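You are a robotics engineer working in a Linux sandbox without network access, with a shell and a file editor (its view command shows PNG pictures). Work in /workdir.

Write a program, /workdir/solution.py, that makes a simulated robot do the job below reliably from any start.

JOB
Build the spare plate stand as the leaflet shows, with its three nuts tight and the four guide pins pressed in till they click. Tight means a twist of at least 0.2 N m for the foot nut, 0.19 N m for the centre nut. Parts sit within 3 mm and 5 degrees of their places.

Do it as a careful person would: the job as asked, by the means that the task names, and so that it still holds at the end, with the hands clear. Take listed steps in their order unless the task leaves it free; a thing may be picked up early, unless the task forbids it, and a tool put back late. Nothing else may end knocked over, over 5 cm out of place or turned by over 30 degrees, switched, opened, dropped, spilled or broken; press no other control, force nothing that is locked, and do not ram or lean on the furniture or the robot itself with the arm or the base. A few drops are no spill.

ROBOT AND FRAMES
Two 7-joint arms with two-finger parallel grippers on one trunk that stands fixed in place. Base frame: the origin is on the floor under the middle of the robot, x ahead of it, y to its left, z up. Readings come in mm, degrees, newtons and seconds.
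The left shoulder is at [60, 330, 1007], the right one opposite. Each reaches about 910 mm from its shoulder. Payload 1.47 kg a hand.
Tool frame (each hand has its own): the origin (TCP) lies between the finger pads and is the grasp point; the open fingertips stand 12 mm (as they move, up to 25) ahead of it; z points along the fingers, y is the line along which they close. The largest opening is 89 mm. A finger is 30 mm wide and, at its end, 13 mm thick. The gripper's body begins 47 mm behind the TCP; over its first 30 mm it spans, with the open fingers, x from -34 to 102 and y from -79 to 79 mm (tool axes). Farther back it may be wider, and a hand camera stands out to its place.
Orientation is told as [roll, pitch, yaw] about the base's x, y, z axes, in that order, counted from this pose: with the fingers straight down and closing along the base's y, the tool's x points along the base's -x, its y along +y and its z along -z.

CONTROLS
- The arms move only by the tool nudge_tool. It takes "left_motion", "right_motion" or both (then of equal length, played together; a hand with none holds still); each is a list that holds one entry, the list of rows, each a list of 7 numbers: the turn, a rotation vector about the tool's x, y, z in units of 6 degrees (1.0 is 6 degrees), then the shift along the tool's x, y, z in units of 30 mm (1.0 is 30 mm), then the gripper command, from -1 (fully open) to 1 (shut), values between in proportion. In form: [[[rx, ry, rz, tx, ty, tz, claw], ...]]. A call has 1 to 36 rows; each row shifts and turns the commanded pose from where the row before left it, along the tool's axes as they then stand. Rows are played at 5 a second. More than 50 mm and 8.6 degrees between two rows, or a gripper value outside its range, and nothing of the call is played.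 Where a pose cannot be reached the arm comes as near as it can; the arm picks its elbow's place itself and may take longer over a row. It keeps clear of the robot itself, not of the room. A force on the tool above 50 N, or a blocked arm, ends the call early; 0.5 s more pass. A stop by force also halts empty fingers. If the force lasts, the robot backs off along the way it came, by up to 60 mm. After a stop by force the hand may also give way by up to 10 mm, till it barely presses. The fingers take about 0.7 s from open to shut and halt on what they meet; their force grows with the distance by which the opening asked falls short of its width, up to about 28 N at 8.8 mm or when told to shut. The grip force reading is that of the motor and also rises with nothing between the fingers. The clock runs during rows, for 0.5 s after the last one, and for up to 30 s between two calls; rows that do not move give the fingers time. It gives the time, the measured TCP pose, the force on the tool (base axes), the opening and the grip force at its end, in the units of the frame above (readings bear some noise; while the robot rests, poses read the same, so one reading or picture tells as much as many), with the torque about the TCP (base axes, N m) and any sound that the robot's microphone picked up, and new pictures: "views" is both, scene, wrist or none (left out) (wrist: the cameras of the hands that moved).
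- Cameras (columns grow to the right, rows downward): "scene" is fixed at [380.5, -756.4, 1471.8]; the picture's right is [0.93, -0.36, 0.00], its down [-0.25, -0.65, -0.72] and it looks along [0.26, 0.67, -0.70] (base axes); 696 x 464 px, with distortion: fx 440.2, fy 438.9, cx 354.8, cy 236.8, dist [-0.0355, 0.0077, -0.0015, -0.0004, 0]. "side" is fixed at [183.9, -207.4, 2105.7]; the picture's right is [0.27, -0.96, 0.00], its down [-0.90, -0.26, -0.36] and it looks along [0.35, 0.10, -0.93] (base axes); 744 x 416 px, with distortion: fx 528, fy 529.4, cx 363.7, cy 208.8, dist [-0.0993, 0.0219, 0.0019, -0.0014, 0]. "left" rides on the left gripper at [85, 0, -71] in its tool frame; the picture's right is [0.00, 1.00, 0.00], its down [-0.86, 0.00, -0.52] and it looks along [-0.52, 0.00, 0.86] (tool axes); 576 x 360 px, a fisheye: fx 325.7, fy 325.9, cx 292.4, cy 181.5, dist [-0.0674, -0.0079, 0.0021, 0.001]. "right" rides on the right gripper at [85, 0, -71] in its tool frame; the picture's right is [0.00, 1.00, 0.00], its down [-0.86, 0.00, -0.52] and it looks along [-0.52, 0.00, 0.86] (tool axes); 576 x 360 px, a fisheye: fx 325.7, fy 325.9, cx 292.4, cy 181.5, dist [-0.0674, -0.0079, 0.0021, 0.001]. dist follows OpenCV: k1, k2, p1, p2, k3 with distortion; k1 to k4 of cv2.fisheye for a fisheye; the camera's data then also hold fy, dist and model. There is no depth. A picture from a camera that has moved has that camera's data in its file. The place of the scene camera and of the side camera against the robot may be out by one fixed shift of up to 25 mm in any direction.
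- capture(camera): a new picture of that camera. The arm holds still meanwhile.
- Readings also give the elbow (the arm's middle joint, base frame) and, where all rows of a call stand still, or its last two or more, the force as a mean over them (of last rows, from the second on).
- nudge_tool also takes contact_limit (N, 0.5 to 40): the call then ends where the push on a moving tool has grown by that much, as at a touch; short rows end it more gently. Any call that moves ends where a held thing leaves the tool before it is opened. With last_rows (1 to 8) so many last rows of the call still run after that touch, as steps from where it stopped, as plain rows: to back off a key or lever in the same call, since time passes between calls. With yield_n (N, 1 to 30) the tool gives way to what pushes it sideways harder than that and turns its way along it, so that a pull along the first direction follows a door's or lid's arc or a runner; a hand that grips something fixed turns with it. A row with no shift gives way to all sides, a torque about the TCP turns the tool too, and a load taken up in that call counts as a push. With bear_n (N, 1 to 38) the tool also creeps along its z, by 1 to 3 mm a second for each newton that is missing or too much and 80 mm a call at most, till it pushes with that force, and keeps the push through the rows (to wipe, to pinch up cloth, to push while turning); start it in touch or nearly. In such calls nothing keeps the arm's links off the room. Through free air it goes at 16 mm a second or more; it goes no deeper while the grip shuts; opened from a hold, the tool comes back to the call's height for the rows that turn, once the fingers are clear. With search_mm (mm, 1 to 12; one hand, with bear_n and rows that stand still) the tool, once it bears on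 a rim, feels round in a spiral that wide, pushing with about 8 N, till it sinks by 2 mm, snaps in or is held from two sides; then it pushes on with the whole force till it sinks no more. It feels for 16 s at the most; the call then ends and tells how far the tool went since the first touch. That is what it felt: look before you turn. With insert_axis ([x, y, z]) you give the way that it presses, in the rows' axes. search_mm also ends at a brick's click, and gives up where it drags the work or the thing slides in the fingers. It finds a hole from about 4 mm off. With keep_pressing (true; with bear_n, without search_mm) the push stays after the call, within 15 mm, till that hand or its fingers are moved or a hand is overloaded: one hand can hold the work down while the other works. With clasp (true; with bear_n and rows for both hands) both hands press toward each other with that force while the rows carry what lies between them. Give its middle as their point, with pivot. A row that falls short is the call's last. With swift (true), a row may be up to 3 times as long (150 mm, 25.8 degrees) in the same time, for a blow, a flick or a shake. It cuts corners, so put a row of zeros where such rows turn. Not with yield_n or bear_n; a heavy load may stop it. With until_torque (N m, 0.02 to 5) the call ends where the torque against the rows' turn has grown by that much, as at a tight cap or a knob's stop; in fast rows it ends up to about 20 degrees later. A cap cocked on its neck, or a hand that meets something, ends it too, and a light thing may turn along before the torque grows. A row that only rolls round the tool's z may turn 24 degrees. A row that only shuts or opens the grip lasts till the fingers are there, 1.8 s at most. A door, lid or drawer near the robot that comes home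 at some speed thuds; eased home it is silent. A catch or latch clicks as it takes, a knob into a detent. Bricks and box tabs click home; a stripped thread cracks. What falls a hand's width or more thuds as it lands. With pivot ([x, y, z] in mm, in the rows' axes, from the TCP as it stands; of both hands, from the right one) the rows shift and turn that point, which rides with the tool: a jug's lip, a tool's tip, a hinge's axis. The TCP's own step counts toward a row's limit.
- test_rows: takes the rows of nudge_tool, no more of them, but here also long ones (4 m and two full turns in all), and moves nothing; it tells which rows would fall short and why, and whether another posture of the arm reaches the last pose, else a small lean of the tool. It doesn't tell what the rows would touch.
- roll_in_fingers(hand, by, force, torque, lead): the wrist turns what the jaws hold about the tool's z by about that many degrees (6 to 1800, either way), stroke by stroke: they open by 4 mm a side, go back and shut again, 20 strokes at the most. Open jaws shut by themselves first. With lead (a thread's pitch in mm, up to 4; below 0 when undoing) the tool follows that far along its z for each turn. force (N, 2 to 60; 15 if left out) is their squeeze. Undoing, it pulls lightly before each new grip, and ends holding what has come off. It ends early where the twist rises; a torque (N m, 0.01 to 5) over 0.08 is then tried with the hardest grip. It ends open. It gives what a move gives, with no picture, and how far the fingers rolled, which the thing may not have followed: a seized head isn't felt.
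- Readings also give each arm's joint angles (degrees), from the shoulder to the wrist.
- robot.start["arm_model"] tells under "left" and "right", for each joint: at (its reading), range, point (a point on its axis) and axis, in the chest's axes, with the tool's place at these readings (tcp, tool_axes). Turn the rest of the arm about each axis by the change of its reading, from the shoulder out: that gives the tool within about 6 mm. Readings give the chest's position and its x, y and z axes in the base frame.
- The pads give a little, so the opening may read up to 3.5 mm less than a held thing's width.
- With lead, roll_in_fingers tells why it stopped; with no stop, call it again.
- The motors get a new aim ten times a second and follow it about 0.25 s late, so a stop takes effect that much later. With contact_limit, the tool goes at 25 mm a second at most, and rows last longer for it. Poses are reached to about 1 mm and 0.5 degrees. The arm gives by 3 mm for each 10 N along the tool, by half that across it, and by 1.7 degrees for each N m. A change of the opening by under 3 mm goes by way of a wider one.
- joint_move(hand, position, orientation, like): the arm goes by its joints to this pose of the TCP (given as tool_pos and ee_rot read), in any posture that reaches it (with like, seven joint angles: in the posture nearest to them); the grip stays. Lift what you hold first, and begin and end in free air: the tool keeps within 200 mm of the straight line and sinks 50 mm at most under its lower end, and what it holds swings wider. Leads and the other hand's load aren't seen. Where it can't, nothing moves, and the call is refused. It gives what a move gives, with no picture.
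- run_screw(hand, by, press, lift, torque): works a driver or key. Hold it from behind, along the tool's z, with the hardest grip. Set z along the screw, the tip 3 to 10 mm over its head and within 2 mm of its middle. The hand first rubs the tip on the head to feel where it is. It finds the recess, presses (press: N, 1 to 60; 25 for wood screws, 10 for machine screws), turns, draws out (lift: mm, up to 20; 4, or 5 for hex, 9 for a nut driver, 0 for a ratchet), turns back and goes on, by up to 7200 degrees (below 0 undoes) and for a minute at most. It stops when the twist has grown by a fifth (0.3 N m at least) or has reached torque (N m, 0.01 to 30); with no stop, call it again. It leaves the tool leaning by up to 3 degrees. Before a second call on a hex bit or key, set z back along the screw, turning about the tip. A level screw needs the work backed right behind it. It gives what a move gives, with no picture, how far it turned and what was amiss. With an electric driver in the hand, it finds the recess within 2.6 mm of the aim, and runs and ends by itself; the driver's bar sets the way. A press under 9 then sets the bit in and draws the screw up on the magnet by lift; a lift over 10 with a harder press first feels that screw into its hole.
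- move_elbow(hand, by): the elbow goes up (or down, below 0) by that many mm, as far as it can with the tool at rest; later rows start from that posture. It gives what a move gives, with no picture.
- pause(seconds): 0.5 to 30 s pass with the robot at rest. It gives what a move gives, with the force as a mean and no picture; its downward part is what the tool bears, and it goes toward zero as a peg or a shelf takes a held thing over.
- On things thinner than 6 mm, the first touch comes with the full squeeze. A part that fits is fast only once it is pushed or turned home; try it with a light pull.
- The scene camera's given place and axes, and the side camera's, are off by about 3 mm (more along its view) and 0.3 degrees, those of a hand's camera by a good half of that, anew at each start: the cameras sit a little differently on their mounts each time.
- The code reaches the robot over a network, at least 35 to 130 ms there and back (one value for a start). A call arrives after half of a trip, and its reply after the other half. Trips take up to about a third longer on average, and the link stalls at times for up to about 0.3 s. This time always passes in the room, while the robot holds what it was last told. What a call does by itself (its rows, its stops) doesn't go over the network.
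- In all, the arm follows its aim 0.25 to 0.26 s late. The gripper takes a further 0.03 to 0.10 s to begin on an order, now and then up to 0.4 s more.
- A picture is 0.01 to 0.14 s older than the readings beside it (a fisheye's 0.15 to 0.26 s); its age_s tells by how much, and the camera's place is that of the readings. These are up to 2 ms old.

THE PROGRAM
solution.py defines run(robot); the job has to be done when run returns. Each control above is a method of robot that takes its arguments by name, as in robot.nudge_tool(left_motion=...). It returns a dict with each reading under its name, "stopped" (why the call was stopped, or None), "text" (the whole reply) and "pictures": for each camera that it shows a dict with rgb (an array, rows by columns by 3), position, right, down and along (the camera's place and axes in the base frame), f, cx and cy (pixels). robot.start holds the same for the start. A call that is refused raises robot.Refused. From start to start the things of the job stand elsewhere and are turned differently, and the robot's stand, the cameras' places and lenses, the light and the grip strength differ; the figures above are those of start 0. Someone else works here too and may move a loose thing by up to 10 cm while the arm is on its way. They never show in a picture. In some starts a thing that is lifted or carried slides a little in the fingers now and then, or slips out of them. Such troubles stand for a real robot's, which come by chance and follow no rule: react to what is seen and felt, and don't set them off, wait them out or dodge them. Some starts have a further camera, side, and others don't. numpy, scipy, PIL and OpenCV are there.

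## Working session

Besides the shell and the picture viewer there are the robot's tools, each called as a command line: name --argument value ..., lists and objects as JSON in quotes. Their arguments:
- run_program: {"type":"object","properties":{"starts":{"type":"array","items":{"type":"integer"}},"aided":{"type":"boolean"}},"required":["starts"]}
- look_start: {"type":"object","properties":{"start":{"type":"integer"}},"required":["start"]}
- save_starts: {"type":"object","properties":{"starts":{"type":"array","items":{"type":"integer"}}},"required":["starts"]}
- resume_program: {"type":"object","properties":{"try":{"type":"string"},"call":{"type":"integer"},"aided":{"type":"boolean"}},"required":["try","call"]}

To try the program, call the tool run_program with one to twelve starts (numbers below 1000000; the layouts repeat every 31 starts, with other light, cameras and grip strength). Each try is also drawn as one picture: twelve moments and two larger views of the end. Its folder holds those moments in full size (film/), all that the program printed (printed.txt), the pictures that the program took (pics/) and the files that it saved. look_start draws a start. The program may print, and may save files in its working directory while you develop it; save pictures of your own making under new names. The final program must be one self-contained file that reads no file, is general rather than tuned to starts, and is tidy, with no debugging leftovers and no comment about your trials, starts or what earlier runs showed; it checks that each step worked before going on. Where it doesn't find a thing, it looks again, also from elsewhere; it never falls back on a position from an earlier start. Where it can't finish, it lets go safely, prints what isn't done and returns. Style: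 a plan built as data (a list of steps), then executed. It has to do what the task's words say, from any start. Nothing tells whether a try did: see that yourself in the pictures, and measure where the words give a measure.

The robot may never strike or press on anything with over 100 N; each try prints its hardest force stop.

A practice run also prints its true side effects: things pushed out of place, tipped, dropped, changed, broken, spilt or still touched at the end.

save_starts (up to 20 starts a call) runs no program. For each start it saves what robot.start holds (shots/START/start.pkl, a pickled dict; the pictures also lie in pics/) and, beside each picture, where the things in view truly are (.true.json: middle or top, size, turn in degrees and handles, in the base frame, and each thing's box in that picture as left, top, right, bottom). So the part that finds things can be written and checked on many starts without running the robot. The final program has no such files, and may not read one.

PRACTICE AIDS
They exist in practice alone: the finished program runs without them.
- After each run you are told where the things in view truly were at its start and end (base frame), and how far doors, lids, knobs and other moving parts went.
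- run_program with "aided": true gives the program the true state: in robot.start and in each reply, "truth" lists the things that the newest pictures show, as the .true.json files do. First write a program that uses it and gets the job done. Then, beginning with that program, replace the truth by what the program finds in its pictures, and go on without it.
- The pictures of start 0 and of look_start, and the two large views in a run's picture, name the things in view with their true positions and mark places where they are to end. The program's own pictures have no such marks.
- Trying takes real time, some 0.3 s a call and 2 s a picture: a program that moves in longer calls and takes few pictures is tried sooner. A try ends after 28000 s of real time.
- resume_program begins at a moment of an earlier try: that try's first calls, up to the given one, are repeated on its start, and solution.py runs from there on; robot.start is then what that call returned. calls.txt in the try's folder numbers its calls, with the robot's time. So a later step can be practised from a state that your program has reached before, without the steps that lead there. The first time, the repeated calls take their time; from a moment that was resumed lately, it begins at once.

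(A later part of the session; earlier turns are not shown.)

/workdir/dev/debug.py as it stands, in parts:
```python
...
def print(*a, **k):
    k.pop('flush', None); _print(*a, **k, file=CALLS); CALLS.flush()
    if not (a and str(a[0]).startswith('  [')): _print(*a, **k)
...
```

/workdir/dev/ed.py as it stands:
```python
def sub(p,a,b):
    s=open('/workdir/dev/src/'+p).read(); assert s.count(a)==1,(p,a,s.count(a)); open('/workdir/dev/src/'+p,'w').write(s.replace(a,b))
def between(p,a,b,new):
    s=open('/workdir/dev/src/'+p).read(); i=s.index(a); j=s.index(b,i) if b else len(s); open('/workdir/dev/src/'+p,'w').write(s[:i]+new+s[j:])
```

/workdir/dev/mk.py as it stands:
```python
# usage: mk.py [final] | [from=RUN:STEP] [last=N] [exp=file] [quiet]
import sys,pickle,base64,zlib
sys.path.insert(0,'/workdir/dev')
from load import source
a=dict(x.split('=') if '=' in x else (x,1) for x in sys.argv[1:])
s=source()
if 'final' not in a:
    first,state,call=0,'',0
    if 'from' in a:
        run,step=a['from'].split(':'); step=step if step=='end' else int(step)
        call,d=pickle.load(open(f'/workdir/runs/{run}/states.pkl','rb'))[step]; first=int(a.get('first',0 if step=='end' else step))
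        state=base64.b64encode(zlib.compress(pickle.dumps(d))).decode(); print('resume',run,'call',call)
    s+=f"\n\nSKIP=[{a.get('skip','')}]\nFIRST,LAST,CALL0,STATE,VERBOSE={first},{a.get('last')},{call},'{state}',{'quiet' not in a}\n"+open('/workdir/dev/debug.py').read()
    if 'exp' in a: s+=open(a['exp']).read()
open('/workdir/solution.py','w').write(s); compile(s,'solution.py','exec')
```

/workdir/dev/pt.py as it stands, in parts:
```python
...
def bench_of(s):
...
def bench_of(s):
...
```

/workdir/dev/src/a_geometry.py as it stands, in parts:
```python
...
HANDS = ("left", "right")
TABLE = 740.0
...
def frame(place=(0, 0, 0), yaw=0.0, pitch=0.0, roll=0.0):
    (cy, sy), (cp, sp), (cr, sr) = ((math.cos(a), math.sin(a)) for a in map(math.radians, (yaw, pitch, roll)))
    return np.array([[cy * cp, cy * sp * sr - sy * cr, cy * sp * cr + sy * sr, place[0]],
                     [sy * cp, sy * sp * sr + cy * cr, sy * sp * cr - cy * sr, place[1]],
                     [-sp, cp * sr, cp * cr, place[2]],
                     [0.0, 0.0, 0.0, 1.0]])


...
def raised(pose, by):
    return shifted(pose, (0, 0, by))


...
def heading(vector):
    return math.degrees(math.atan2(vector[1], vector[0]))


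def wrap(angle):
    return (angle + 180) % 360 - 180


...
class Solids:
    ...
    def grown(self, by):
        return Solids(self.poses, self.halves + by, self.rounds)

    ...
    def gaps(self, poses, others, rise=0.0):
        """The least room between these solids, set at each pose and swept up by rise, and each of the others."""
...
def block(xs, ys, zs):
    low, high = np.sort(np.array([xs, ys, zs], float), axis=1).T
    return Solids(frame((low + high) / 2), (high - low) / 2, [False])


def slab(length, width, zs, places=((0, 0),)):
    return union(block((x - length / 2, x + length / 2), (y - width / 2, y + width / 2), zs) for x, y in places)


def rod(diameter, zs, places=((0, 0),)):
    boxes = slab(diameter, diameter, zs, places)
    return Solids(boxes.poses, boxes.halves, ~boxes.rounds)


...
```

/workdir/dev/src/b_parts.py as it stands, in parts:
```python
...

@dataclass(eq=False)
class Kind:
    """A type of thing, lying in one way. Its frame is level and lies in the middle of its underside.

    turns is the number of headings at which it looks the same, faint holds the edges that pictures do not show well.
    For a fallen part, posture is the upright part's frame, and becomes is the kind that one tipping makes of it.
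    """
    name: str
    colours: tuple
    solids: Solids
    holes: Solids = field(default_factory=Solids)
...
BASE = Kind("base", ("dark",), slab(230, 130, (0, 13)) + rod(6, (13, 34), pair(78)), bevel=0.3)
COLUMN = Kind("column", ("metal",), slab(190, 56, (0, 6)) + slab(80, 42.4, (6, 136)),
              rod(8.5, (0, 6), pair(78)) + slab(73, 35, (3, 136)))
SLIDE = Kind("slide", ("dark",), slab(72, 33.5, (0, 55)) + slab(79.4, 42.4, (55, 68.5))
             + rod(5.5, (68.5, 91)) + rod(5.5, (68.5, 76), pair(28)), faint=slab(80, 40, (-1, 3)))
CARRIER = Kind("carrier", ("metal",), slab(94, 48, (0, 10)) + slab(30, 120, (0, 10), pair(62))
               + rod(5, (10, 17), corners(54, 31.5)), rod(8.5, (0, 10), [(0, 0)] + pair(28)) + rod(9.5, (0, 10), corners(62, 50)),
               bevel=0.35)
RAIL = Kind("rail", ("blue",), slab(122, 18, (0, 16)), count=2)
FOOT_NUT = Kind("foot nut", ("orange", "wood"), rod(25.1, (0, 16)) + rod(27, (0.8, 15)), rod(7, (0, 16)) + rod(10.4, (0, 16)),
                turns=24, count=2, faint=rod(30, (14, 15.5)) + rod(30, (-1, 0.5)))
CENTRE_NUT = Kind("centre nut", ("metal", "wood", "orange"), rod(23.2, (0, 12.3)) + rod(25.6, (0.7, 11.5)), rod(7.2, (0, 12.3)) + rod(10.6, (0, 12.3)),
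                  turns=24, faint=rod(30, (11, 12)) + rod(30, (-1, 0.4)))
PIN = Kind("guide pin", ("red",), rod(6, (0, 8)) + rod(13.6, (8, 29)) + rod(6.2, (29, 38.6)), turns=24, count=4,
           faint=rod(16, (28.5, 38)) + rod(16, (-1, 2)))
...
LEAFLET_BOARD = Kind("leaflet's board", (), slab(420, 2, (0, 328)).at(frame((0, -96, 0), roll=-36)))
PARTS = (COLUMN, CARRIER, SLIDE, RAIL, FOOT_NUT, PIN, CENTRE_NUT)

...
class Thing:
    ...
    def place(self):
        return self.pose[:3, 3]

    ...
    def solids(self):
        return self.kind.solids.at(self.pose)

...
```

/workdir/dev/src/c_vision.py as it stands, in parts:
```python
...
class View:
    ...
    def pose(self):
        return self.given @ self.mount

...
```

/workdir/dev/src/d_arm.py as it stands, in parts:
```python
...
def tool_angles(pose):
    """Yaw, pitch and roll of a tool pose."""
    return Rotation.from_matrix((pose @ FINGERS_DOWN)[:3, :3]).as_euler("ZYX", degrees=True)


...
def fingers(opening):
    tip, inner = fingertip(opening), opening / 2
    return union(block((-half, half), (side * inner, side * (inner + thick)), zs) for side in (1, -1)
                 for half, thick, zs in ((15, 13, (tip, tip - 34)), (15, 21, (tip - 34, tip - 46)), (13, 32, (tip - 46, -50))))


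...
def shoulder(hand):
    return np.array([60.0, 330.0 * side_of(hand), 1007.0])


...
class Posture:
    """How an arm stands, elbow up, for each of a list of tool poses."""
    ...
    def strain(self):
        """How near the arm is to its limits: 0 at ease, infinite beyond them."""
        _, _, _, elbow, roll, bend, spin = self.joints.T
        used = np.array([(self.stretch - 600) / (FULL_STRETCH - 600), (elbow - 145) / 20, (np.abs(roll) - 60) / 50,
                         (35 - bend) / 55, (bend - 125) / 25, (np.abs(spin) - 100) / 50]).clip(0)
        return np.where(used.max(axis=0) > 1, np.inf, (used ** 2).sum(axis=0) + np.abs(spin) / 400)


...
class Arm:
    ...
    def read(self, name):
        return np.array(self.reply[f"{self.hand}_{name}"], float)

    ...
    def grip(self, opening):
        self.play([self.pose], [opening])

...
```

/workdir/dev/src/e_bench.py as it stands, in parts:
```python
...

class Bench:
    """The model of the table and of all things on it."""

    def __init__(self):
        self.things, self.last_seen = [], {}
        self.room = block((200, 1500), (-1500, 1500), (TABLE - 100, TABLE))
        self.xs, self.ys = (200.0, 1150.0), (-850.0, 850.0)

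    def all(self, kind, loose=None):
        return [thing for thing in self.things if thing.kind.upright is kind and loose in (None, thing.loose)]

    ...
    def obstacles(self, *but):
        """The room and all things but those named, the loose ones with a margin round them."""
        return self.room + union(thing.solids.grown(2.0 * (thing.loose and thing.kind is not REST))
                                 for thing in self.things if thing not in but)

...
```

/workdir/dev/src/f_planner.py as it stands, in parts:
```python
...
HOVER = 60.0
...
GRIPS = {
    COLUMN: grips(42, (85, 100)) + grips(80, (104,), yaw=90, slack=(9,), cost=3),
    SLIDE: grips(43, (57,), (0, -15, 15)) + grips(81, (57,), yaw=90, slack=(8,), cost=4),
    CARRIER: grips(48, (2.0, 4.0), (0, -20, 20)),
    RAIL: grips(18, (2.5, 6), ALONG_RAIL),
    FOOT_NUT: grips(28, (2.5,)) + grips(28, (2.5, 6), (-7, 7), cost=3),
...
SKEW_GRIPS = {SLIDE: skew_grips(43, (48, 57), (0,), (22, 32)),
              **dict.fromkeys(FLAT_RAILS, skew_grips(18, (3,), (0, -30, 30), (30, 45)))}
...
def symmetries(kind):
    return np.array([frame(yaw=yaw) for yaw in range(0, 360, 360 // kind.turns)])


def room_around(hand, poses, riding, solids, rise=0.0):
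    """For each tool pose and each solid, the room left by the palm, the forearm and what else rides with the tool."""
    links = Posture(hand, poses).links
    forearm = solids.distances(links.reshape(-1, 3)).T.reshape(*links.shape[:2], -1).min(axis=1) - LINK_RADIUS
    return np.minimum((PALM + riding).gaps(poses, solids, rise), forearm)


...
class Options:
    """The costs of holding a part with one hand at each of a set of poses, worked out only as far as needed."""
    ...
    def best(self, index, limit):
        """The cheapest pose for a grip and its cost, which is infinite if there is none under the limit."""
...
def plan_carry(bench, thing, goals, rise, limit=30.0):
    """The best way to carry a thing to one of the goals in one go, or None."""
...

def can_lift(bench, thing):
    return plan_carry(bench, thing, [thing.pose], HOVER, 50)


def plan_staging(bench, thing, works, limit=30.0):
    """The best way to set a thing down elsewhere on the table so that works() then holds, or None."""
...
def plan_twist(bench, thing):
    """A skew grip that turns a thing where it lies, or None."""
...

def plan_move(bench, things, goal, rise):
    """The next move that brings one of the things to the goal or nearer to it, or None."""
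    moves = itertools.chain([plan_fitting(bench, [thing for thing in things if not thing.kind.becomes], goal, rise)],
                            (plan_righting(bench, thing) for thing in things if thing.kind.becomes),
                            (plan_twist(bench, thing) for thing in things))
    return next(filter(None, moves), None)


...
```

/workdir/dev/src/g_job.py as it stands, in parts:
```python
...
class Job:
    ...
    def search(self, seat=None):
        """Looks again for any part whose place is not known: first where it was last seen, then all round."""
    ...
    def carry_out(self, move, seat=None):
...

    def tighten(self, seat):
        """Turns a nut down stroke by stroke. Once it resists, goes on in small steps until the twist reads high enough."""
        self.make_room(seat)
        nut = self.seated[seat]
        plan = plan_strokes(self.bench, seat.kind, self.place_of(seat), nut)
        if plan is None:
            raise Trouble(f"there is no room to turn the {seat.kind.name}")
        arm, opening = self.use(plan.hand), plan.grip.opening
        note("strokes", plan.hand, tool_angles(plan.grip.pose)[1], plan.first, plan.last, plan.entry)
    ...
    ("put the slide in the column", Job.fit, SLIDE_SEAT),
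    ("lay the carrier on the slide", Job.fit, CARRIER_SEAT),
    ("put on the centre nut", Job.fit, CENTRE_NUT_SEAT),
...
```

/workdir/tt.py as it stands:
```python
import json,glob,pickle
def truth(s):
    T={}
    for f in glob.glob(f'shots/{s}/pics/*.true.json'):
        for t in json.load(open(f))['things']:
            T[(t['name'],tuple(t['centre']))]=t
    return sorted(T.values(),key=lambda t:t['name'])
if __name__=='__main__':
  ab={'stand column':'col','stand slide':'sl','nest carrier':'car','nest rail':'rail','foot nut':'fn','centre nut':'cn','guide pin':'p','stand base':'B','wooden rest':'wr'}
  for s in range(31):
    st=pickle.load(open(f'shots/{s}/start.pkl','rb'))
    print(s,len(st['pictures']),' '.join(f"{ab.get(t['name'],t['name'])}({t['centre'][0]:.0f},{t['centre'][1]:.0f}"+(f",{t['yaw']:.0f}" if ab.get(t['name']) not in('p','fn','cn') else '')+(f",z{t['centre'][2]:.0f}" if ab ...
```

```bash
cd /workdir && cat dev/debug.py dev/p1.py dev/tr.sh dev/off.py dev/load.py dev/ed.py; ls runs
```

```text
# ======== dev only
import pickle, time, base64, zlib, traceback, sys
np.set_printoptions(precision=2, suppress=True, linewidth=200)
LOG = []
DEV = dict(calls=CALL0, job=None, t=0, truth={})
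def note(*a):
    print(f"  [{DEV['calls']} {DEV['t']:.0f}]", *[np.round(x, 2) if isinstance(x, (float, np.ndarray)) else x for x in a], flush=True)
def six(P):
    return np.r_[P[:3, 3], Rotation.from_matrix(P[:3, :3]).as_euler('xyz', degrees=True)]
class Spy:
    def __init__(s, robot): s.r = robot; s.start = robot.start; s.Refused = robot.Refused
    def __getattr__(s, name):
        def call(**k):
            r = getattr(s.r, name)(**k); DEV['calls'] += 1; DEV['t'] = r.get('time', DEV['t']) or DEV['t']
            h = 'left' if 'left_motion' in k else 'right' if 'right_motion' in k else k.get('hand') or (DEV['job'].arm.hand if DEV['job'].arm else 'left')
            if name == 'capture':
                DEV['pic'] = r['pictures'][k['camera']]; DEV['truth'] = r.get('truth')
            else:
                extra = [l[:160] for l in r['text'].split('\n') if l and not l.startswith(('left_', 'right_', 'time', 'chest', 'left joints', 'right joints', 'stopped in', 'stops so far'))]
                opts = {a: b for a, b in k.items() if 'motion' not in a and a not in ('hand', 'like', 'position', 'orientation')}
                n = len(k[h + '_motion'][0]) if name == 'nudge_tool' else ''
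                msg = f"{name[:5]} {h[0]}{n} {opts or ''} {r[h + '_tool_pos']} {r[h + '_ee_rot']} F{r[h + '_ft_force']} T{r[h + '_torque']} w{r[h + '_gripper_width']} {r[h + '_finger_force']} J{[round(j) for j in r[h + '_joint angles'][:3]]} {(r['stopped'] or '').replace('stopped in ', 'STOP ').replace(' hand', '').replace('the force on the tool changed by as much as was asked', 'contact').replace('; the commanded pose is now the measured one', '')[:170]} {extra or ''}"
                CALLS.write(f"{DEV['calls']} {DEV['t']} {msg}\n"); CALLS.flush()
            return r
        return call
CALLS = open('trace.txt', 'w')
_print = print
def print(*a, **k):
    k.pop('flush', None); _print(*a, **k, file=CALLS); CALLS.flush()
    if not (a and str(a[0]).startswith('  [')): _print(*a, **k)
_look = Arm.look
def look(self):
    v = _look(self); j = DEV['job']
    LOG.append(dict(call=DEV['calls'], hand=self.hand, pic=DEV['pic'], pose=self.pose, width=self.width, mount=self.mount, offset=self.offset, truth=DEV['truth'], by=sys._getframe(1).f_code.co_name,
                    things=[(t.kind.name, t.pose.copy(), t.loose, t is j.load) for t in j.bench.things]))
    return v
Arm.look = look
_refine = refine
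def refine(kind, pose, views, *a, **k):
    P, s = _refine(kind, pose, views, *a, **k)
    who = sys._getframe(1).f_code.co_name; who2 = sys._getframe(2).f_code.co_name
    if who2 not in ('discover', 'best_match') and who != 'track_stand' and who != 'see_load' and who2 != 'see_load':
        ref = k.get('pivot', frame(pose[:3, 3])); ref = frame(pose[:3, 3]) @ np.block([[ref[:3, :3], np.zeros((3, 1))], [np.zeros((1, 3)), np.ones((1, 1))]])
        note('fit', who2, who, kind.name, six(P), 'change', six(inv(ref) @ P @ inv(pose) @ ref), 'sup', float(s))
        if LOG: LOG[-1].setdefault('fits', []).append((kind.name, pose.copy(), P.copy(), s, who))
    return P, s
_see = Job.see_load
def see_load(self, view):
    guess = self.arm.pose @ inv(self.usual_grasp); ref = frame(guess[:3, 3], tool_angles(self.arm.pose)[0]); s = -1.0
    try:
        return _see(self, view)
    finally:
        P = self.load.pose; s = DEV['support']
        tr = [(t['centre'], t['yaw'], t['tilt']) for t in DEV['truth'] or [] if t['name'].split()[-1] == self.load.kind.name.split()[-1] and norm(np.array(t['centre']) - apply(P, (0, 0, self.load.kind.height / 2))) < 45]
        note('load', self.load.kind.name, 'change', six(inv(ref) @ P @ inv(guess) @ ref), 'sup', float(s), 'mid', apply(P, (0, 0, self.load.kind.height / 2)), *tr)
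        LOG[-1].setdefault('fits', []).append((self.load.kind.name, guess.copy(), P.copy(), s, 'load'))
Job.see_load = see_load
_plan_move = plan_move
def plan_move(*a, **k):
    t = time.process_time(); m = _plan_move(*a, **k)
    if m: note('plan', m.purpose, m.hand, m.thing.kind.name, six(m.thing.pose), 'lean', tool_angles(m.grip.pose)[1], 'cost', float(m.cost), 'goal', m.goal[:3, 3], 'cpu', time.process_time() - t)
    return m
_discover = Bench.discover
def discover(self, views, kinds, *a, **k):
    t = time.process_time(); found = _discover(self, views, kinds, *a, **k)
    note('discover', sys._getframe(1).f_code.co_name, len(views), [k.name for k in kinds] if len(kinds) < 5 else '', '->', *[f'{f.kind.name} {six(f.pose).round(0)}' for f in found if len(kinds) < 5], 'cpu', time.process_time() - t)
    return found
Bench.discover = discover
KINDS = {k.name: k for k in globals().values() if isinstance(k, Kind)}
def seats(): return list({id(d): d for st in FULL_PLAN for d in st[2:] if isinstance(d, Seat)}.values())
def freeze(job):
    b = job.bench
    return dict(things=[(t.kind.name, t.pose, t.loose) for t in b.things], room=(b.room.poses, b.room.halves, b.room.rounds), xs=b.xs, ys=b.ys,
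                seated={(s.kind.name, s.place): b.things.index(t) for s, t in job.seated.items() if t in b.things}, arm=job.arm and job.arm.hand,
                arms={h: (a.opening, a.mount, a.offset) for h, a in job.arms.items()}, fast=[(s.kind.name, s.place) for s in job.fast], last={k.name: v for k, v in b.last_seen.items()})
def thaw(job, d):
    b = job.bench; b.things = [Thing(KINDS[n], p, l) for n, p, l in d['things']]; b.room = Solids(*d['room']); b.xs, b.ys = d['xs'], d['ys']
    job.seated = {s: b.things[d['seated'][s.kind.name, s.place]] for s in seats() if (s.kind.name, s.place) in d['seated']}
    job.arm = job.arms.get(d['arm'], job.arm); job.fast = {s for s in seats() if (s.kind.name, s.place) in d.get('fast', [])}; b.last_seen = {KINDS[k]: v for k, v in d.get('last', {}).items()}
    for h, a in job.arms.items(): a.opening, a.mount, a.offset = d['arms'][h]
FULL_PLAN = list(PLAN); STATES = {}
def wrapped(i, title, action):
    def f(job, *d):
        print(f"STEP {i} call {DEV['calls']} t {DEV['t']:.0f} real {time.time() - T0:.0f} {title}", flush=True) if VERBOSE else note(f'STEP {i} {title}')
        STATES.setdefault(i, (DEV['calls'], freeze(job))); pickle.dump(STATES, open('states.pkl', 'wb'))
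        action(job, *d)
        if i == 1:
            for t in job.bench.things: note(t.kind.name, six(t.pose))
            note('mounts', *[np.r_[six(a.mount), a.offset] for a in job.arms.values()])
    return f
PLAN = [(st[0], wrapped(i, st[0], st[1]), *st[2:]) for i, st in enumerate(PLAN) if i not in SKIP and FIRST <= i < (LAST or 99)]
_init = Job.__init__
def init(self, robot):
    _init(self, robot); DEV['job'] = self
    if STATE: thaw(self, pickle.loads(zlib.decompress(base64.b64decode(STATE))))
Job.__init__ = init
_run = run
def run(robot):
    global T0
    T0 = time.time()
    try:
        (EXPERIMENT if 'EXPERIMENT' in globals() else _run)(Spy(robot))
    except Exception:
        print(traceback.format_exc()[-500:])
    print(f"END call {DEV['calls']} t {DEV['t']:.0f} real {time.time() - T0:.0f} cpu {time.process_time():.0f}")
    try: STATES['end'] = (DEV['calls'], freeze(DEV['job'])); pickle.dump(STATES, open('states.pkl', 'wb'))
    except Exception: pass
    for e in LOG: e['pic'] = dict(e['pic'], rgb=cv2.imencode('.png', np.asarray(e['pic']['rgb'], np.uint8))[1])
    pickle.dump(LOG, open('views.pkl', 'wb'))
UPTO='f'; exec(open('/workdir/dev/pt.py').read())
SE=[(COLUMN,(0,0,13),21),(FOOT_NUT,(78,0,19),15),(FOOT_NUT,(-78,0,19),15),(SLIDE,(0,0,94),55),(CARRIER,(0,0,162),23),(CENTRE_NUT,(0,0,172),13),(RAIL,(0,31.5,172),7),(RAIL,(0,-31.5,172),7)]+[(PIN,(x,y,164),8) for x,y in corners(62,50)]
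for s in map(int,sys.argv[1:]):
    b=bench_of(s); B=b.all(BASE)[0].pose; t0=time.time(); out=''
    for k,o,e in SE:
        goal=B@frame(o); tag=f' {k.name[:3]}:'
        if k is FOOT_NUT and o[0]>0:
            def arc():
                return min((st[2]-st[3] if st else 0) for st in (plan_strokes(b,k,B@frame((x,0,19))) for x in (78,-78)))
            if arc()<50:
                m=plan_clearing(b,apply(B,[(78,0,19),(-78,0,19)]),lambda:arc()>=50); out+=f'({arc():.0f} '+(f'{m.thing.kind.name} {m.cost:.0f} {m.goal[:2,3]-B[:2,3]}' if m else 'NONE')+')'
                if m: m.thing.pose=m.goal
        for it in range(4):
            m=plan_move(b,b.all(k,True),goal,e+20)
            if not m: t=b.all(k,True)[0]; out+=tag+'NONE'; break
            t=m.thing; pit=tool_angles(m.grip.pose)[1]
            if m.purpose!='fit' or abs(pit)>33 or m.cost>8: out+=f'{tag}{m.hand[0]}{pit:.0f}'+('x' if m.grip.width>75 else '')+f'/{m.cost:.0f}'
            if m.purpose=='fit': break
            out+='>'+m.purpose+' '+t.kind.name+str(m.goal[:2,3])+'>'
            t.pose=m.goal if m.purpose=='stage' else t.pose@frame(yaw=wrap(2*tool_angles(m.grip.pose)[0])/2)
        t.pose=goal; t.loose=False
        if 'nut' in k.name:
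            st=plan_strokes(b,k,t.pose,t); out+='[NONE]' if not st else f'[{st[0][0]}{tool_angles(st[1].pose)[1]:.0f} {st[2]-st[3]:.0f}]'
    print(s,out,f'{time.time()-t0:.0f}s',flush=True)
#!/bin/bash
# tr.sh RUN FROMSTEP [TOSTEP] : compact trace
awk -v a="STEP $2 " -v b="STEP $3 " 'index($0,a){p=1} index($0,b){if(p)exit} p' /workdir/runs/$1/trace.txt | sed -E "s/\{'seconds': 0.5\} //; s/\{'contact_limit': ([0-9]+)\}/c\1/; s/\{'until_torque': ([0-9.]+)\}/u/; s/ +/ /g; s/\[ /[/g; s/, / /g; s/nudge //" | cut -c1-${W:-200}
import sys,pickle,time,os; sys.path.insert(0,'/workdir/dev')
from load import source
exec(source())
np.set_printoptions(precision=1,suppress=True,linewidth=190)
KINDS={k.name:k for k in list(globals().values()) if isinstance(k,Kind)}
def six(P): return np.r_[P[:3,3],Rotation.from_matrix(P[:3,:3]).as_euler('xyz',degrees=True)]
def state(run,step):
    d=pickle.load(open(f'/workdir/runs/{run}/states.pkl','rb'))[step][1]; b=Bench()
    b.things=[Thing(KINDS[n],p,l) for n,p,l in d['things']]; b.room=Solids(*d['room']); b.xs,b.ys=d['xs'],d['ys']; return b
DEV={}
def note(*a): print(*a)
import glob,types,sys,os
def source(upto='z'):
    return ''.join(open(f).read() for f in sorted(glob.glob('/workdir/dev/src/*.py')) if os.path.basename(f)[0]<=upto)
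def load(upto='z'):
    open('/tmp/sol_dev.py','w').write(source(upto))
    sys.path.insert(0,'/tmp'); import importlib; sys.dont_write_bytecode=True
    return importlib.import_module('sol_dev')
def sub(p,a,b):
    s=open('/workdir/dev/src/'+p).read(); assert s.count(a)==1,(p,a,s.count(a)); open('/workdir/dev/src/'+p,'w').write(s.replace(a,b))
def between(p,a,b,new):
    s=open('/workdir/dev/src/'+p).read(); i=s.index(a); j=s.index(b,i) if b else len(s); open('/workdir/dev/src/'+p,'w').write(s[:i]+new+s[j:])
003_start6
004_start6
005_start6
006_start6
007_start6
008_start6
009_start6
010_start0
010_start11
010_start28
010_start4
011_start25
011_start9
012_start1
012_start11
012_start2
013_start11
014_start11
014_start14
014_start15
014_start16
015_start14
016_start14
017_start11
017_start14
017_start16
018_start14
019_start45
019_start47
020_start11
020_start12
020_start3
020_start4
020_start5
020_start7
021_start11
021_start12
021_start3
021_start4
021_start5
021_start7
022_start3
023_start12
023_start5
024_start10
024_start11
024_start12
024_start13
024_start3
024_start4
024_start5
024_start8
025_start8
```

```bash
cd /workdir && export OMP_NUM_THREADS=1 && sed -i 's/(st\[2\]-st\[3\] if st else 0)/(st.first-st.last if st else 0)/; s/f.\[{st\[0\]\[0\]}{tool_angles(st\[1\].pose)\[1\]:.0f} {st\[2\]-st\[3\]:.0f}\]./f"[{st.hand[0]}{tool_angles(st.grip.pose)[1]:.0f} {st.first-st.last:.0f}]"/' dev/p1.py && tail -4 dev/p1.py && cat dev/pt.py && (timeout 560 python dev/p1.py $(seq 0 15) > /tmp/p1a.txt 2>&1 & timeout 560 python dev/p1.py $(seq 16 30) > /tmp/p1b.txt 2>&1; wait; cat /tmp/p1a.txt /tmp/p1b.txt)
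```

```text
        t.pose=goal; t.loose=False
        if 'nut' in k.name:
            st=plan_strokes(b,k,t.pose,t); out+='[NONE]' if not st else f"[{st.hand[0]}{tool_angles(st.grip.pose)[1]:.0f} {st.first-st.last:.0f}]"
    print(s,out,f'{time.time()-t0:.0f}s',flush=True)
import sys; sys.path.insert(0,'/workdir/dev'); sys.path.insert(0,'/workdir')
from load import load; load(globals().get('UPTO','z'))
from sol_dev import *
import time,os
os.chdir('/workdir')
from tt import truth
np.set_printoptions(precision=1,suppress=True,linewidth=170)
names={'stand base':BASE,'stand column':COLUMN,'stand slide':SLIDE,'nest carrier':CARRIER,'nest rail':RAIL,'foot nut':FOOT_NUT,'centre nut':CENTRE_NUT,'guide pin':PIN,'parts holder':HOLDER,'wooden rest':REST,'leaflet':LEAFLET}
def bench_of(s):
    b=Bench(); tr=truth(s); B=[t for t in tr if t['name']=='stand base'][0]['centre']
    if not any(t['name']=='leaflet' for t in tr): tr.append(dict(name='leaflet',centre=[B[0]+254,B[1]-290,0],foot_top_z=[740],yaw=-90))
    if not any(t['name']=='parts holder' for t in tr): tr.append(dict(name='parts holder',centre=[B[0],B[1]-405,0],foot_top_z=[740],yaw=-90))
    for t in tr:
        if t['name'] in names:
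            k=names[t['name']]; z=t['centre'][2]-8.5 if k is CARRIER else 740
            b.things.append(Thing(k,frame(t['centre'][:2]+[z],0 if k.is_round else t['yaw']),k not in(BASE,LEAFLET)))
    b.xs=(B[0]-130,B[0]+370); b.ys=(B[1]-580,B[1]+480)
    b.room+=block((b.xs[1],b.xs[1]+200),(-1500,1500),(0,2000)); b.things.append(Thing(LEAFLET_BOARD,b.all(LEAFLET)[0].pose,False))
    return b
_bench_of=bench_of
def bench_of(s):
    b=_bench_of(s); c=b.all(CARRIER)[0]; t=[t for t in truth(s) if t['name']=='nest carrier'][0]
    if t['tilt']:
        from scipy.optimize import linprog
        pts=CARRIER.solids.skin(1.5); pts=pts[pts[:,2]<0.01]; w=apply(c.pose,pts); w[:,2]=746
        h=np.where(b.all(REST)[0].solids.distance(w)<0,12.0,0)
        r=linprog([1,0,0],A_ub=-np.c_[np.ones(len(pts)),pts[:,:2]],b_ub=-h,bounds=[(None,None)]*3).x
        c.pose=frame([*t['centre'][:2],740+r[0]],t['yaw'],-np.degrees(r[1]),np.degrees(r[2])); c.pose[:2,3]-=8.5*c.pose[:2,2]
        b.note=(t['tilt'],round(np.degrees(np.hypot(*r[1:])),1),t['centre'][2],round(748.5+r[0],1))
    return b
0 (0 slide 1 [202.5 132.5])[r-25 60][l-25 50][r0 120] 18s
1 [r-25 60][l-25 50][r0 120] 10s
2 [r-25 50][l39 60][l0 120] 8s
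3 [r-25 60] foo:l46/6[l-25 60][l10 120] 11s
4 [r-25 60] foo:l46/6[l-25 60] sli:l65/8>twist slide[917. 188.]> sli:l46/6[r10 120] 10s
5  col:l46/6(0 slide 1 [162.5  12.5])[r-25 50][l-25 70][l0 120] 14s
6 (0 slide 0 [122.5 -27.5])[l-25 70][l-25 60][r0 120] 18s
7 [r-25 60][l39 60][r0 120] rai:l39/3>twist rail[845.  67.]> 10s
8  col:l39/4[r-25 60][l39 70][l0 120] 7s
9 (0 slide 0 [202.5 192.5])[l-25 70][r-25 60][l0 120] 13s
10 (40 slide 0 [162.5  72.5])[r-25 60][r-25 70][l0 120] 16s
11 [l-25 60][r-25 60][l0 120] 10s
12 (0 slide 1 [162.5  -7.5])[r-25 60][l-25 50] cen:l39/8[r0 120] 15s
13 (0 slide 1 [182.5  -7.5])[r-25 50][l-25 60][l0 120] 18s
14 [r-25 60][r-25 70][l0 120] 8s
15 [r-25 60][l39 60][r0 120] 12s
16 [r-25 70][r-25 60][r0 120] 11s
17 [r-25 50][l-25 60][l0 120] 10s
18 [l-25 70][l-25 60][r0 120] 10s
19 (0 slide 0 [142.5  72.5])[r-25 60] foo:l10/0>stage slide[732.5  57.5]>[r-25 70][l0 120] 66s
20 [r-25 60][r-25 70][l0 120] 9s
21 [r-25 70][r-25 60][r0 120] 16s
22  col:l39/4[r-25 60][l39 70][r0 120] 6s
23 (40 slide 0 [202.5 132.5])[r-25 60][l-25 50][l0 120] 14s
24 [r-25 60][l-25 60] sli:l46/6[r10 120] 7s
25 (0 slide 0 [142.5  -7.5])[r-25 50][l-25 60][l0 120] 13s
26  col:r46/6(40 slide 0 [-77.5 352.5])[r-25 60][l39 70][r0 120] 13s
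27 [r-25 60][l39 60][l0 120] 8s
28 [r-25 50][l39 60][l0 120] 7s
29 (0 slide 1 [182.5 252.5]) foo:r39/4[r-25 60][l-25 60][r10 120] rai:NONE 15s
30 [l-25 70][r-25 60][l0 120] 7s
```

```bash
cd /workdir && export OMP_NUM_THREADS=1 && cat > /tmp/q.py <<'EOF'
UPTO='f'; exec(open('/workdir/dev/pt.py').read())
for s in range(31):
    b=bench_of(s)
    print(s,'base',b.all(BASE)[0].place[:2], 'rails',[(t.place[:2].round(),round(heading(t.pose[:3,0]))) for t in b.all(RAIL)], [round(min(norm((t.place-shoulder(h))[:2]) for h in HANDS)) for t in b.all(RAIL)])
b=bench_of(29)
for t in b.things: print(t.kind.name,t.place,heading(t.pose[:3,0]))
EOF
python /tmp/q.py; ls shots | head -50; ls shots/29
```

```text
0 base [580. -75.] rails [(array([693., 254.]), -101), (array([555., 331.]), -107)] [638, 495]
1 base [580. -75.] rails [(array([528., 136.]), 82), (array([809.,  50.]), -4)] [507, 800]
2 base [630.  75.] rails [(array([555., 503.]), -123), (array([693., 463.]), -82)] [524, 647]
3 base [630.  25.] rails [(array([562., 378.]), -41), (array([683., 348.]), -89)] [504, 623]
4 base [630. -25.] rails [(array([533., 251.]), 103), (array([629., 227.]), -145)] [480, 578]
5 base [630.  75.] rails [(array([580., 467.]), 104), (array([662., 459.]), -105)] [538, 616]
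6 base [530.  75.] rails [(array([465., 447.]), 54), (array([600., 303.]), 87)] [422, 541]
7 base [580. -25.] rails [(array([546., 296.]), 105), (array([845.,  67.]), -83)] [487, 828]
8 base [530. -75.] rails [(array([506., 146.]), 66), (array([603., 243.]), -87)] [482, 550]
9 base [430.  25.] rails [(array([409., 407.]), -95), (array([500., 406.]), -80)] [357, 447]
10 base [530. -75.] rails [(array([550., 242.]), -171), (array([712., 249.]), 155)] [498, 657]
11 base [480.  25.] rails [(array([432., 333.]), -60), (array([550., 318.]), 159)] [372, 490]
12 base [580. -25.] rails [(array([471., 281.]), 85), (array([608., 283.]), -76)] [414, 550]
13 base [530.  25.] rails [(array([542., 374.]), -86), (array([613., 234.]), -108)] [484, 561]
14 base [530. -75.] rails [(array([431., 143.]), 106), (array([678., 340.]), -2)] [415, 618]
15 base [580. -75.] rails [(array([562.,  69.]), -177), (array([642., 284.]), -93)] [566, 584]
16 base [ 580. -125.] rails [(array([545., 306.]), -177), (array([542., 117.]), 96)] [486, 527]
17 base [530.  25.] rails [(array([523., 348.]), 8), (array([533., 228.]), 54)] [463, 484]
18 base [530.  75.] rails [(array([508., 287.]), -7), (array([476., 460.]), -52)] [450, 436]
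19 base [530. -75.] rails [(array([539., 300.]), 167), (array([445., 280.]), 95)] [480, 388]
20 base [530. -75.] rails [(array([504., 338.]), -173), (array([516., 139.]), -96)] [444, 494]
21 base [ 530. -125.] rails [(array([524., 161.]), 83), (array([683., 246.]), -110)] [494, 629]
22 base [ 630. -125.] rails [(array([717., 284.]), -89), (array([552., 304.]), 73)] [659, 493]
23 base [530. -25.] rails [(array([698.,  17.]), -10), (array([489., 328.]), 46)] [711, 429]
24 base [630. -25.] rails [(array([552., 382.]), -49), (array([642., 400.]), -92)] [495, 586]
25 base [530.  25.] rails [(array([554., 318.]), -91), (array([604., 277.]), 101)] [494, 547]
26 base [ 630. -125.] rails [(array([760., 194.]), -97), (array([622., 260.]), -61)] [713, 566]
27 base [530. -25.] rails [(array([463., 243.]), -88), (array([514., 313.]), -96)] [412, 454]
28 base [530.  25.] rails [(array([559., 438.]), 180), (array([785., 269.]), 105)] [511, 728]
29 base [630. -25.] rails [(array([579., 380.]), -122), (array([861., 112.]), -118)] [521, 830]
30 base [430.  25.] rails [(array([446., 200.]), 18), (array([389., 305.]), -78)] [407, 330]
centre nut [613. 140. 740.] 0.0
foot nut [772.   7. 740.] 0.0
foot nut [654. 301. 740.] 0.0
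guide pin [ 538. -383.  740.] 0.0
guide pin [ 730. -411.  740.] 0.0
guide pin [ 694. -218.  740.] 0.0
guide pin [ 663. -513.  740.] 0.0
carrier [ 570.  -258.   751.5] 123.00000000000001
rail [579. 380. 740.] -122.0
rail [861. 112. 740.] -118.00000000000001
parts holder [ 630. -430.  740.] -90.0
base [630. -25. 740.] -90.0
column [767. 215. 740.] -90.0
slide [673. 156. 740.] 80.0
wooden rest [ 580. -244.  740.] -85.0
leaflet [ 884. -315.  740.] -90.0
leaflet's board [ 884. -315.  740.] -90.0
0
1
10
11
12
13
14
15
16
17
18
19
2
20
21
22
23
24
25
26
27
28
29
3
30
4
5
6
7
8
9
pics
start.pkl
```

```bash
cd /workdir && export OMP_NUM_THREADS=1 && cat > /tmp/q.py <<'EOF'
UPTO='f'; exec(open('/workdir/dev/pt.py').read())
SE=[(COLUMN,(0,0,13),21),(FOOT_NUT,(78,0,19),15),(FOOT_NUT,(-78,0,19),15),(SLIDE,(0,0,94),55),(CARRIER,(0,0,162),23),(CENTRE_NUT,(0,0,172),13),(RAIL,(0,31.5,172),7)]
b=bench_of(29); B=b.all(BASE)[0].pose
for k,o,e in SE:
    t=b.all(k,True)[0]; t.pose=B@frame(o); t.loose=False
thing=b.all(RAIL,True)[0]; print(thing.place)
print(rod(2 * thing.kind.radius, (1, 10)).gaps(thing.pose[None], b.solids(thing)).min())
for name,choices in (('skew',SKEW_GRIPS[RAIL]),('plain',GRIPS[RAIL])):
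  for hand in HANDS:
    picks = Options(hand, choices, thing.pose @ symmetries(thing.kind), b.obstacles(thing), HOVER, thing.solids)
    st=np.array([Posture(hand, raised(picks.tools, by)).stretch for by in (0,HOVER)]).reshape(2,len(choices),-1)
    order=np.argsort(st.max(0).min(1))[:6]
    for i in order:
        j=st.max(0)[i].argmin()
        print(name,hand,i,st[:,i,j],picks.strain[i],tool_angles(choices[i].pose),choices[i].pose[:3,3],choices[i].opening,picks.best(i,10)[1])
EOF
python /tmp/q.py
```

```text
[861. 112. 740.]
80.13453412172562
skew left 404 [621.9 611.9] [1.3 inf] [-45.  65.  -0.] [34.6 -4.6 25.7] 79.45584412271572 inf
skew left 405 [621.9 611.9] [1.3 inf] [-45.  65.  -0.] [34.6 -4.6 25.7] 65.45584412271572 inf
skew left 373 [621.9 611.9] [inf  1.] [-45. -65.   0.] [-34.6   4.6  25.7] 65.45584412271572 inf
skew left 372 [621.9 611.9] [inf  1.] [-45. -65.   0.] [-34.6   4.6  25.7] 79.45584412271572 inf
skew left 339 [624.5 614.6] [inf 1.1] [-45. -65.   0.] [-4.6  4.6 25.7] 65.45584412271572 inf
skew left 338 [624.5 614.6] [inf 1.1] [-45. -65.   0.] [-4.6  4.6 25.7] 79.45584412271572 inf
skew right 196 [655.9 644.3] [inf inf] [-30.  55.   0.] [36.7 -3.9 29.1] 62.1051177665153 inf
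skew right 197 [655.9 644.3] [inf inf] [-30.  55.   0.] [36.7 -3.9 29.1] 48.1051177665153 inf
skew right 165 [655.9 644.3] [inf inf] [-30. -55.  -0.] [-36.7   3.9  29.1] 48.1051177665153 inf
skew right 164 [655.9 644.3] [inf inf] [-30. -55.  -0.] [-36.7   3.9  29.1] 62.1051177665153 inf
skew right 169 [657.2 641.8] [inf inf] [-30. -65.   0.] [-37.6   4.4  26.8] 48.1051177665153 inf
skew right 168 [657.2 641.8] [inf inf] [-30. -65.   0.] [-37.6   4.4  26.8] 62.1051177665153 inf
plain left 150 [734.6 734.9] [inf inf] [ 0. 32.  0.] [47.   0.  31.8] 30 inf
plain left 151 [734.6 734.9] [inf inf] [ 0. 32.  0.] [47.   0.  31.8] 24 inf
plain left 119 [734.6 734.9] [inf inf] [  0. -32.   0.] [-47.    0.   31.8] 24 inf
plain left 118 [734.6 734.9] [inf inf] [  0. -32.   0.] [-47.    0.   31.8] 30 inf
plain left 50 [734.8 735. ] [inf inf] [  0. -32.   0.] [-35.    0.   31.8] 30 inf
plain left 51 [734.8 735. ] [inf inf] [  0. -32.   0.] [-35.    0.   31.8] 24 inf
plain right 304 [663.3 652.3] [inf inf] [  0. -65.   0.] [-51.8   0.   30.2] 30 inf
plain right 305 [663.3 652.3] [inf inf] [  0. -65.   0.] [-51.8   0.   30.2] 24 inf
plain right 336 [663.3 652.3] [inf inf] [ 0. 65.  0.] [51.8  0.  30.2] 30 inf
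plain right 337 [663.3 652.3] [inf inf] [ 0. 65.  0.] [51.8  0.  30.2] 24 inf
plain right 135 [664.1 652.8] [inf inf] [  0. -65.   0.] [-51.8   0.   26.7] 24 inf
plain right 134 [664.1 652.8] [inf inf] [  0. -65.   0.] [-51.8   0.   26.7] 30 inf
```

```bash
cd /workdir && export OMP_NUM_THREADS=1 && cat >> /tmp/q.py <<'EOF'
print()
choices=SKEW_GRIPS[RAIL]; hand='left'
picks = Options(hand, choices, thing.pose @ symmetries(thing.kind), b.obstacles(thing), HOVER, thing.solids)
for i,j in zip(*np.nonzero(np.isfinite(picks.strain))):
    g=choices[i]; P=picks.tools[i,j][None]
    r=room_around(hand,P,fingers(g.opening)+fingers(g.width+1),picks.solids,HOVER)[0]
    o=room_around(hand,P,fingers(g.opening),thing.solids.grown(-.5),HOVER)[0]
    print(i,j,round(picks.strain[i,j],1),tool_angles(g.pose),g.pose[:3,3],round(g.opening),'room',round(r.min(),1),picks.solids.poses[r.argmin()][:3,3],'own',o.min().round(1),round(g.cost,1), tool_angles(P[0]))
EOF
python /tmp/q.py | tail -n +27
```

```text
328 0 0.9 [-45.  46.   0.] [ 3.4 -3.4 28.8] 79 room -25.6 [630.  37. 907.] own 8.6 3.4 [-163.   46.    0.]
329 0 0.9 [-45.  46.   0.] [ 3.4 -3.4 28.8] 65 room -25.6 [630.  37. 907.] own 4.6 3.4 [-163.   46.    0.]
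330 1 0.9 [-45. -46.  -0.] [-3.4  3.4 28.8] 79 room -25.6 [630.  37. 907.] own 8.6 5.9 [ 17. -46.  -0.]
331 1 0.9 [-45. -46.  -0.] [-3.4  3.4 28.8] 65 room -25.6 [630.  37. 907.] own 4.6 5.9 [ 17. -46.  -0.]
332 0 0.9 [-45.  55.   0.] [ 4.1 -4.1 27.7] 79 room -46.8 [630.  37. 907.] own 6.6 4.8 [-163.   55.    0.]
333 0 0.9 [-45.  55.   0.] [ 4.1 -4.1 27.7] 65 room -46.8 [630.  37. 907.] own 3.1 4.8 [-163.   55.    0.]
334 1 0.8 [-45. -55.  -0.] [-4.1  4.1 27.7] 79 room -46.8 [630.  37. 907.] own 6.6 8.4 [ 17. -55.  -0.]
335 1 0.8 [-45. -55.  -0.] [-4.1  4.1 27.7] 65 room -46.8 [630.  37. 907.] own 3.1 8.4 [ 17. -55.  -0.]
336 0 1.4 [-45.  65.  -0.] [ 4.6 -4.6 25.7] 79 room -63.0 [630.  37. 907.] own 2.9 6.8 [-163.   65.    0.]
337 0 1.4 [-45.  65.  -0.] [ 4.6 -4.6 25.7] 65 room -63.0 [630.  37. 907.] own 0.2 6.8 [-163.   65.    0.]
338 1 1.1 [-45. -65.   0.] [-4.6  4.6 25.7] 79 room -63.0 [630.  37. 907.] own 2.9 11.7 [ 17. -65.  -0.]
339 1 1.1 [-45. -65.   0.] [-4.6  4.6 25.7] 65 room -63.0 [630.  37. 907.] own 0.2 11.7 [ 17. -65.  -0.]
360 1 1.3 [-45. -39.   0.] [-32.8   2.8  29.2] 79 room -11.3 [630.  37. 907.] own 12.2 5.7 [ 17. -39.   0.]
361 1 1.3 [-45. -39.   0.] [-32.8   2.8  29.2] 65 room -11.3 [630.  37. 907.] own 5.3 5.7 [ 17. -39.   0.]
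362 0 1.0 [-45.  46.   0.] [-26.6  -3.4  28.8] 79 room -5.1 [630.  37. 907.] own 8.6 4.9 [-163.   46.    0.]
363 0 1.0 [-45.  46.   0.] [-26.6  -3.4  28.8] 65 room -5.1 [630.  37. 907.] own 4.6 4.9 [-163.   46.    0.]
364 1 0.8 [-45. -46.  -0.] [-33.4   3.4  28.8] 79 room -37.5 [630.  37. 907.] own 12.2 7.4 [ 17. -46.  -0.]
365 1 0.8 [-45. -46.  -0.] [-33.4   3.4  28.8] 65 room -37.5 [630.  37. 907.] own 5.2 7.4 [ 17. -46.  -0.]
366 0 1.0 [-45.  55.   0.] [-25.9  -4.1  27.7] 79 room -22.4 [630.  37. 907.] own 6.6 6.3 [-163.   55.    0.]
367 0 1.0 [-45.  55.   0.] [-25.9  -4.1  27.7] 65 room -22.4 [630.  37. 907.] own 3.1 6.3 [-163.   55.    0.]
368 1 0.7 [-45. -55.  -0.] [-34.1   4.1  27.7] 79 room -59.9 [630.  37. 907.] own 12.2 9.9 [ 17. -55.  -0.]
369 1 0.7 [-45. -55.  -0.] [-34.1   4.1  27.7] 65 room -59.9 [630.  37. 907.] own 5.2 9.9 [ 17. -55.  -0.]
370 0 1.6 [-45.  65.  -0.] [-25.4  -4.6  25.7] 79 room -36.5 [630.  37. 907.] own -2.9 8.3 [-163.   65.    0.]
371 0 1.6 [-45.  65.  -0.] [-25.4  -4.6  25.7] 65 room -36.5 [630.  37. 907.] own -2.9 8.3 [-163.   65.    0.]
372 1 1.0 [-45. -65.   0.] [-34.6   4.6  25.7] 79 room -56.7 [630.  37. 907.] own 12.2 13.2 [ 17. -65.  -0.]
373 1 1.0 [-45. -65.   0.] [-34.6   4.6  25.7] 65 room -56.7 [630.  37. 907.] own 5.2 13.2 [ 17. -65.  -0.]
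392 0 1.1 [-45.  39.  -0.] [32.8 -2.8 29.2] 79 room -11.3 [630.  37. 907.] own 12.2 3.9 [-163.   39.   -0.]
393 0 1.1 [-45.  39.  -0.] [32.8 -2.8 29.2] 65 room -11.3 [630.  37. 907.] own 5.3 3.9 [-163.   39.   -0.]
396 0 0.8 [-45.  46.   0.] [33.4 -3.4 28.8] 79 room -37.5 [630.  37. 907.] own 12.2 4.9 [-163.   46.    0.]
397 0 0.8 [-45.  46.   0.] [33.4 -3.4 28.8] 65 room -37.5 [630.  37. 907.] own 5.2 4.9 [-163.   46.    0.]
398 1 1.1 [-45. -46.  -0.] [26.6  3.4 28.8] 79 room -11.5 [850.   0. 690.] own 8.6 7.4 [ 17. -46.  -0.]
399 1 1.1 [-45. -46.  -0.] [26.6  3.4 28.8] 65 room -11.5 [850.   0. 690.] own 4.6 7.4 [ 17. -46.  -0.]
400 0 0.8 [-45.  55.   0.] [34.1 -4.1 27.7] 79 room -59.9 [630.  37. 907.] own 12.2 6.3 [-163.   55.    0.]
401 0 0.8 [-45.  55.   0.] [34.1 -4.1 27.7] 65 room -59.9 [630.  37. 907.] own 5.2 6.3 [-163.   55.    0.]
402 1 1.0 [-45. -55.  -0.] [25.9  4.1 27.7] 79 room -31.0 [850.   0. 690.] own 6.6 9.9 [ 17. -55.  -0.]
403 1 1.0 [-45. -55.  -0.] [25.9  4.1 27.7] 65 room -31.0 [850.   0. 690.] own 3.1 9.9 [ 17. -55.  -0.]
404 0 1.3 [-45.  65.  -0.] [34.6 -4.6 25.7] 79 room -56.7 [630.  37. 907.] own 12.2 8.3 [-163.   65.    0.]
405 0 1.3 [-45.  65.  -0.] [34.6 -4.6 25.7] 65 room -56.7 [630.  37. 907.] own 5.2 8.3 [-163.   65.    0.]
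406 1 1.3 [-45. -65.   0.] [25.4  4.6 25.7] 79 room -51.8 [850.   0. 690.] own -2.9 13.2 [ 17. -65.  -0.]
407 1 1.3 [-45. -65.   0.] [25.4  4.6 25.7] 65 room -51.8 [850.   0. 690.] own -2.9 13.2 [ 17. -65.  -0.]
```

```bash
cd /workdir && export OMP_NUM_THREADS=1 && cat > /tmp/q.py <<'EOF'
UPTO='f'; exec(open('/workdir/dev/pt.py').read())
import copy
FIN=Kind("finished stand",(),slab(80,43,(0,162))+slab(154,120,(162,200)))
SE=[(COLUMN,(0,0,13),21),(FOOT_NUT,(78,0,19),15),(FOOT_NUT,(-78,0,19),15),(SLIDE,(0,0,94),55)]
for s in map(int,sys.argv[1:]):
    b=bench_of(s); B=b.all(BASE)[0].pose; t0=time.time()
    for k,o,e in SE:
        t=b.all(k,True)[0]; t.pose=B@frame(o); t.loose=False
    later=copy.copy(b); later.things=[t for t in b.things if not t.loose]+[Thing(FIN,B,False)]
    out=''
    for t in b.all(RAIL)+b.all(PIN)+b.all(CENTRE_NUT):
        m=plan_carry(later,t,[t.pose],HOVER,50)
        if not m or m.cost>4:
            m2=can_lift(b,t); m3=plan_twist(b,t)
            out+=f' {t.kind.name}{t.place[:2]} {m and round(m.cost,1)} now {m2 and round(m2.cost,1)} twist {m3 and (round(m3.cost,1),tool_angles(m3.grip.pose))}'
    print(s,out,f'{time.time()-t0:.0f}s',flush=True)
EOF
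(python /tmp/q.py $(seq 0 15) > /tmp/p1a.txt 2>&1 &  python /tmp/q.py $(seq 16 30) > /tmp/p1b.txt 2>&1; wait; cat /tmp/p1a.txt /tmp/p1b.txt)
```

```text
0  2s
1  1s
2  1s
3  3s
4  1s
5  1s
6  1s
7  rail[845.  67.] None now None twist (np.float64(3.5), array([45., 39.,  0.])) centre nut[772.  -6.] 4.7 now 2.1 twist None 4s
8  1s
9  1s
10  3s
11  3s
12  centre nut[837.   1.] 10.9 now 4.8 twist None 2s
13  1s
14  1s
15  rail[562.  69.] 5.9 now 3.1 twist None 4s
16  centre nut[830. -41.] 5.9 now 4.5 twist None 1s
17  1s
18  1s
19  2s
20  2s
21  3s
22  1s
23  1s
24  2s
25  1s
26  2s
27  1s
28  1s
29  rail[861. 112.] None now None twist (np.float64(4.7), array([-45.,  46.,   0.])) 2s
30  1s
```

```bash
cd /workdir && export OMP_NUM_THREADS=1 && cat > /tmp/e.py <<'EOF'
exec(open('dev/ed.py').read())
between('e_bench.py','class Bench:','    def all(self','''@dataclass(eq=False)
class Bench:
    """The model of the table and of all things on it."""
    things: list = field(default_factory=list)
    last_seen: dict = field(default_factory=dict)
    room: Solids = block((200, 1500), (-1500, 1500), (TABLE - 100, TABLE))
    xs: tuple = (200.0, 1150.0)
    ys: tuple = (-850.0, 850.0)

''')
sub('b_parts.py','PARTS = (COLUMN','''FINISHED_STAND = Kind("finished stand", (), slab(80, 43, (0, 162)) + slab(154, 120, (162, 200)))
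PARTS = (COLUMN''')
sub('f_planner.py','def plan_move(bench','''def plan_fetching(bench, thing):
    """A move that brings a thing nearer if the hands could not get at it past the finished stand, or None."""
    stand = Thing(FINISHED_STAND, bench.all(BASE)[0].pose, loose=False)
    later = replace(bench, things=[stand] + [other for other in bench.things if not other.loose])
    if can_lift(later, thing, 12):
        return None
    return plan_staging(bench, thing, lambda: can_lift(later, thing, 4)) or plan_twist(bench, thing)


def plan_move(bench''')
sub('f_planner.py','''def can_lift(bench, thing):
    return plan_carry(bench, thing, [thing.pose], HOVER, 50)''','''def can_lift(bench, thing, limit=50.0):
    return plan_carry(bench, thing, [thing.pose], HOVER, limit)''')
sub('g_job.py','''    def tighten(self, seat):''','''    def fetch(self, *kinds):
        """Brings nearer those parts of these kinds that the finished stand would put out of reach."""
        for _ in range(5):
            self.search()
            moves = (plan_fetching(self.bench, thing) for kind in kinds for thing in self.bench.all(kind, loose=True))
            move = next(filter(None, moves), None)
            if not move:
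                return
            self.carry_out(move)

    def tighten(self, seat):''')
sub('g_job.py','''    ("lay the carrier on the slide"''','''    ("bring far parts nearer", Job.fetch, CENTRE_NUT, RAIL, PIN),
    ("lay the carrier on the slide"''')
s=open('dev/p1.py').read()
s=s.replace("        for it in range(4):\n","""        for it in range(5 if k is CARRIER else 0):
            m=next(filter(None,(plan_fetching(b,t) for kk in (CENTRE_NUT,RAIL,PIN) for t in b.all(kk,True))),None)
            if not m: break
            t=m.thing; out+=f' FETCH {m.purpose} {t.kind.name}{t.place[:2]}>{m.goal[:2,3]} {m.hand[0]}{tool_angles(m.grip.pose)[1]:.0f}/{m.cost:.0f}'
            t.pose=m.goal if m.purpose=='stage' else t.pose@frame(yaw=wrap(2*tool_angles(m.grip.pose)[0])/2)
        for it in range(4):
""")
open('dev/p1.py','w').write(s)
EOF
python /tmp/e.py; (python dev/p1.py 7 12 > /tmp/p1a.txt 2>&1 &  python dev/p1.py 29 16 > /tmp/p1b.txt 2>&1; wait; cat /tmp/p1a.txt /tmp/p1b.txt)
```

```text
7 [r-25 60][l39 60] FETCH twist rail[845.  67.]>[845.  67.] l39/3[r0 120] 18s
12 (0 slide 1 [162.5  -7.5])[r-25 60][l-25 50] cen:l39/8[r0 120] 21s
29 (0 slide 1 [182.5 252.5]) foo:r39/4[r-25 60][l-25 60] FETCH twist rail[861. 112.]>[861. 112.] l46/5[r10 120] 22s
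16 [r-25 70][r-25 60][r0 120] 10s
```

```bash
cd /workdir && python dev/mk.py quiet
```

```text
(no output)
```

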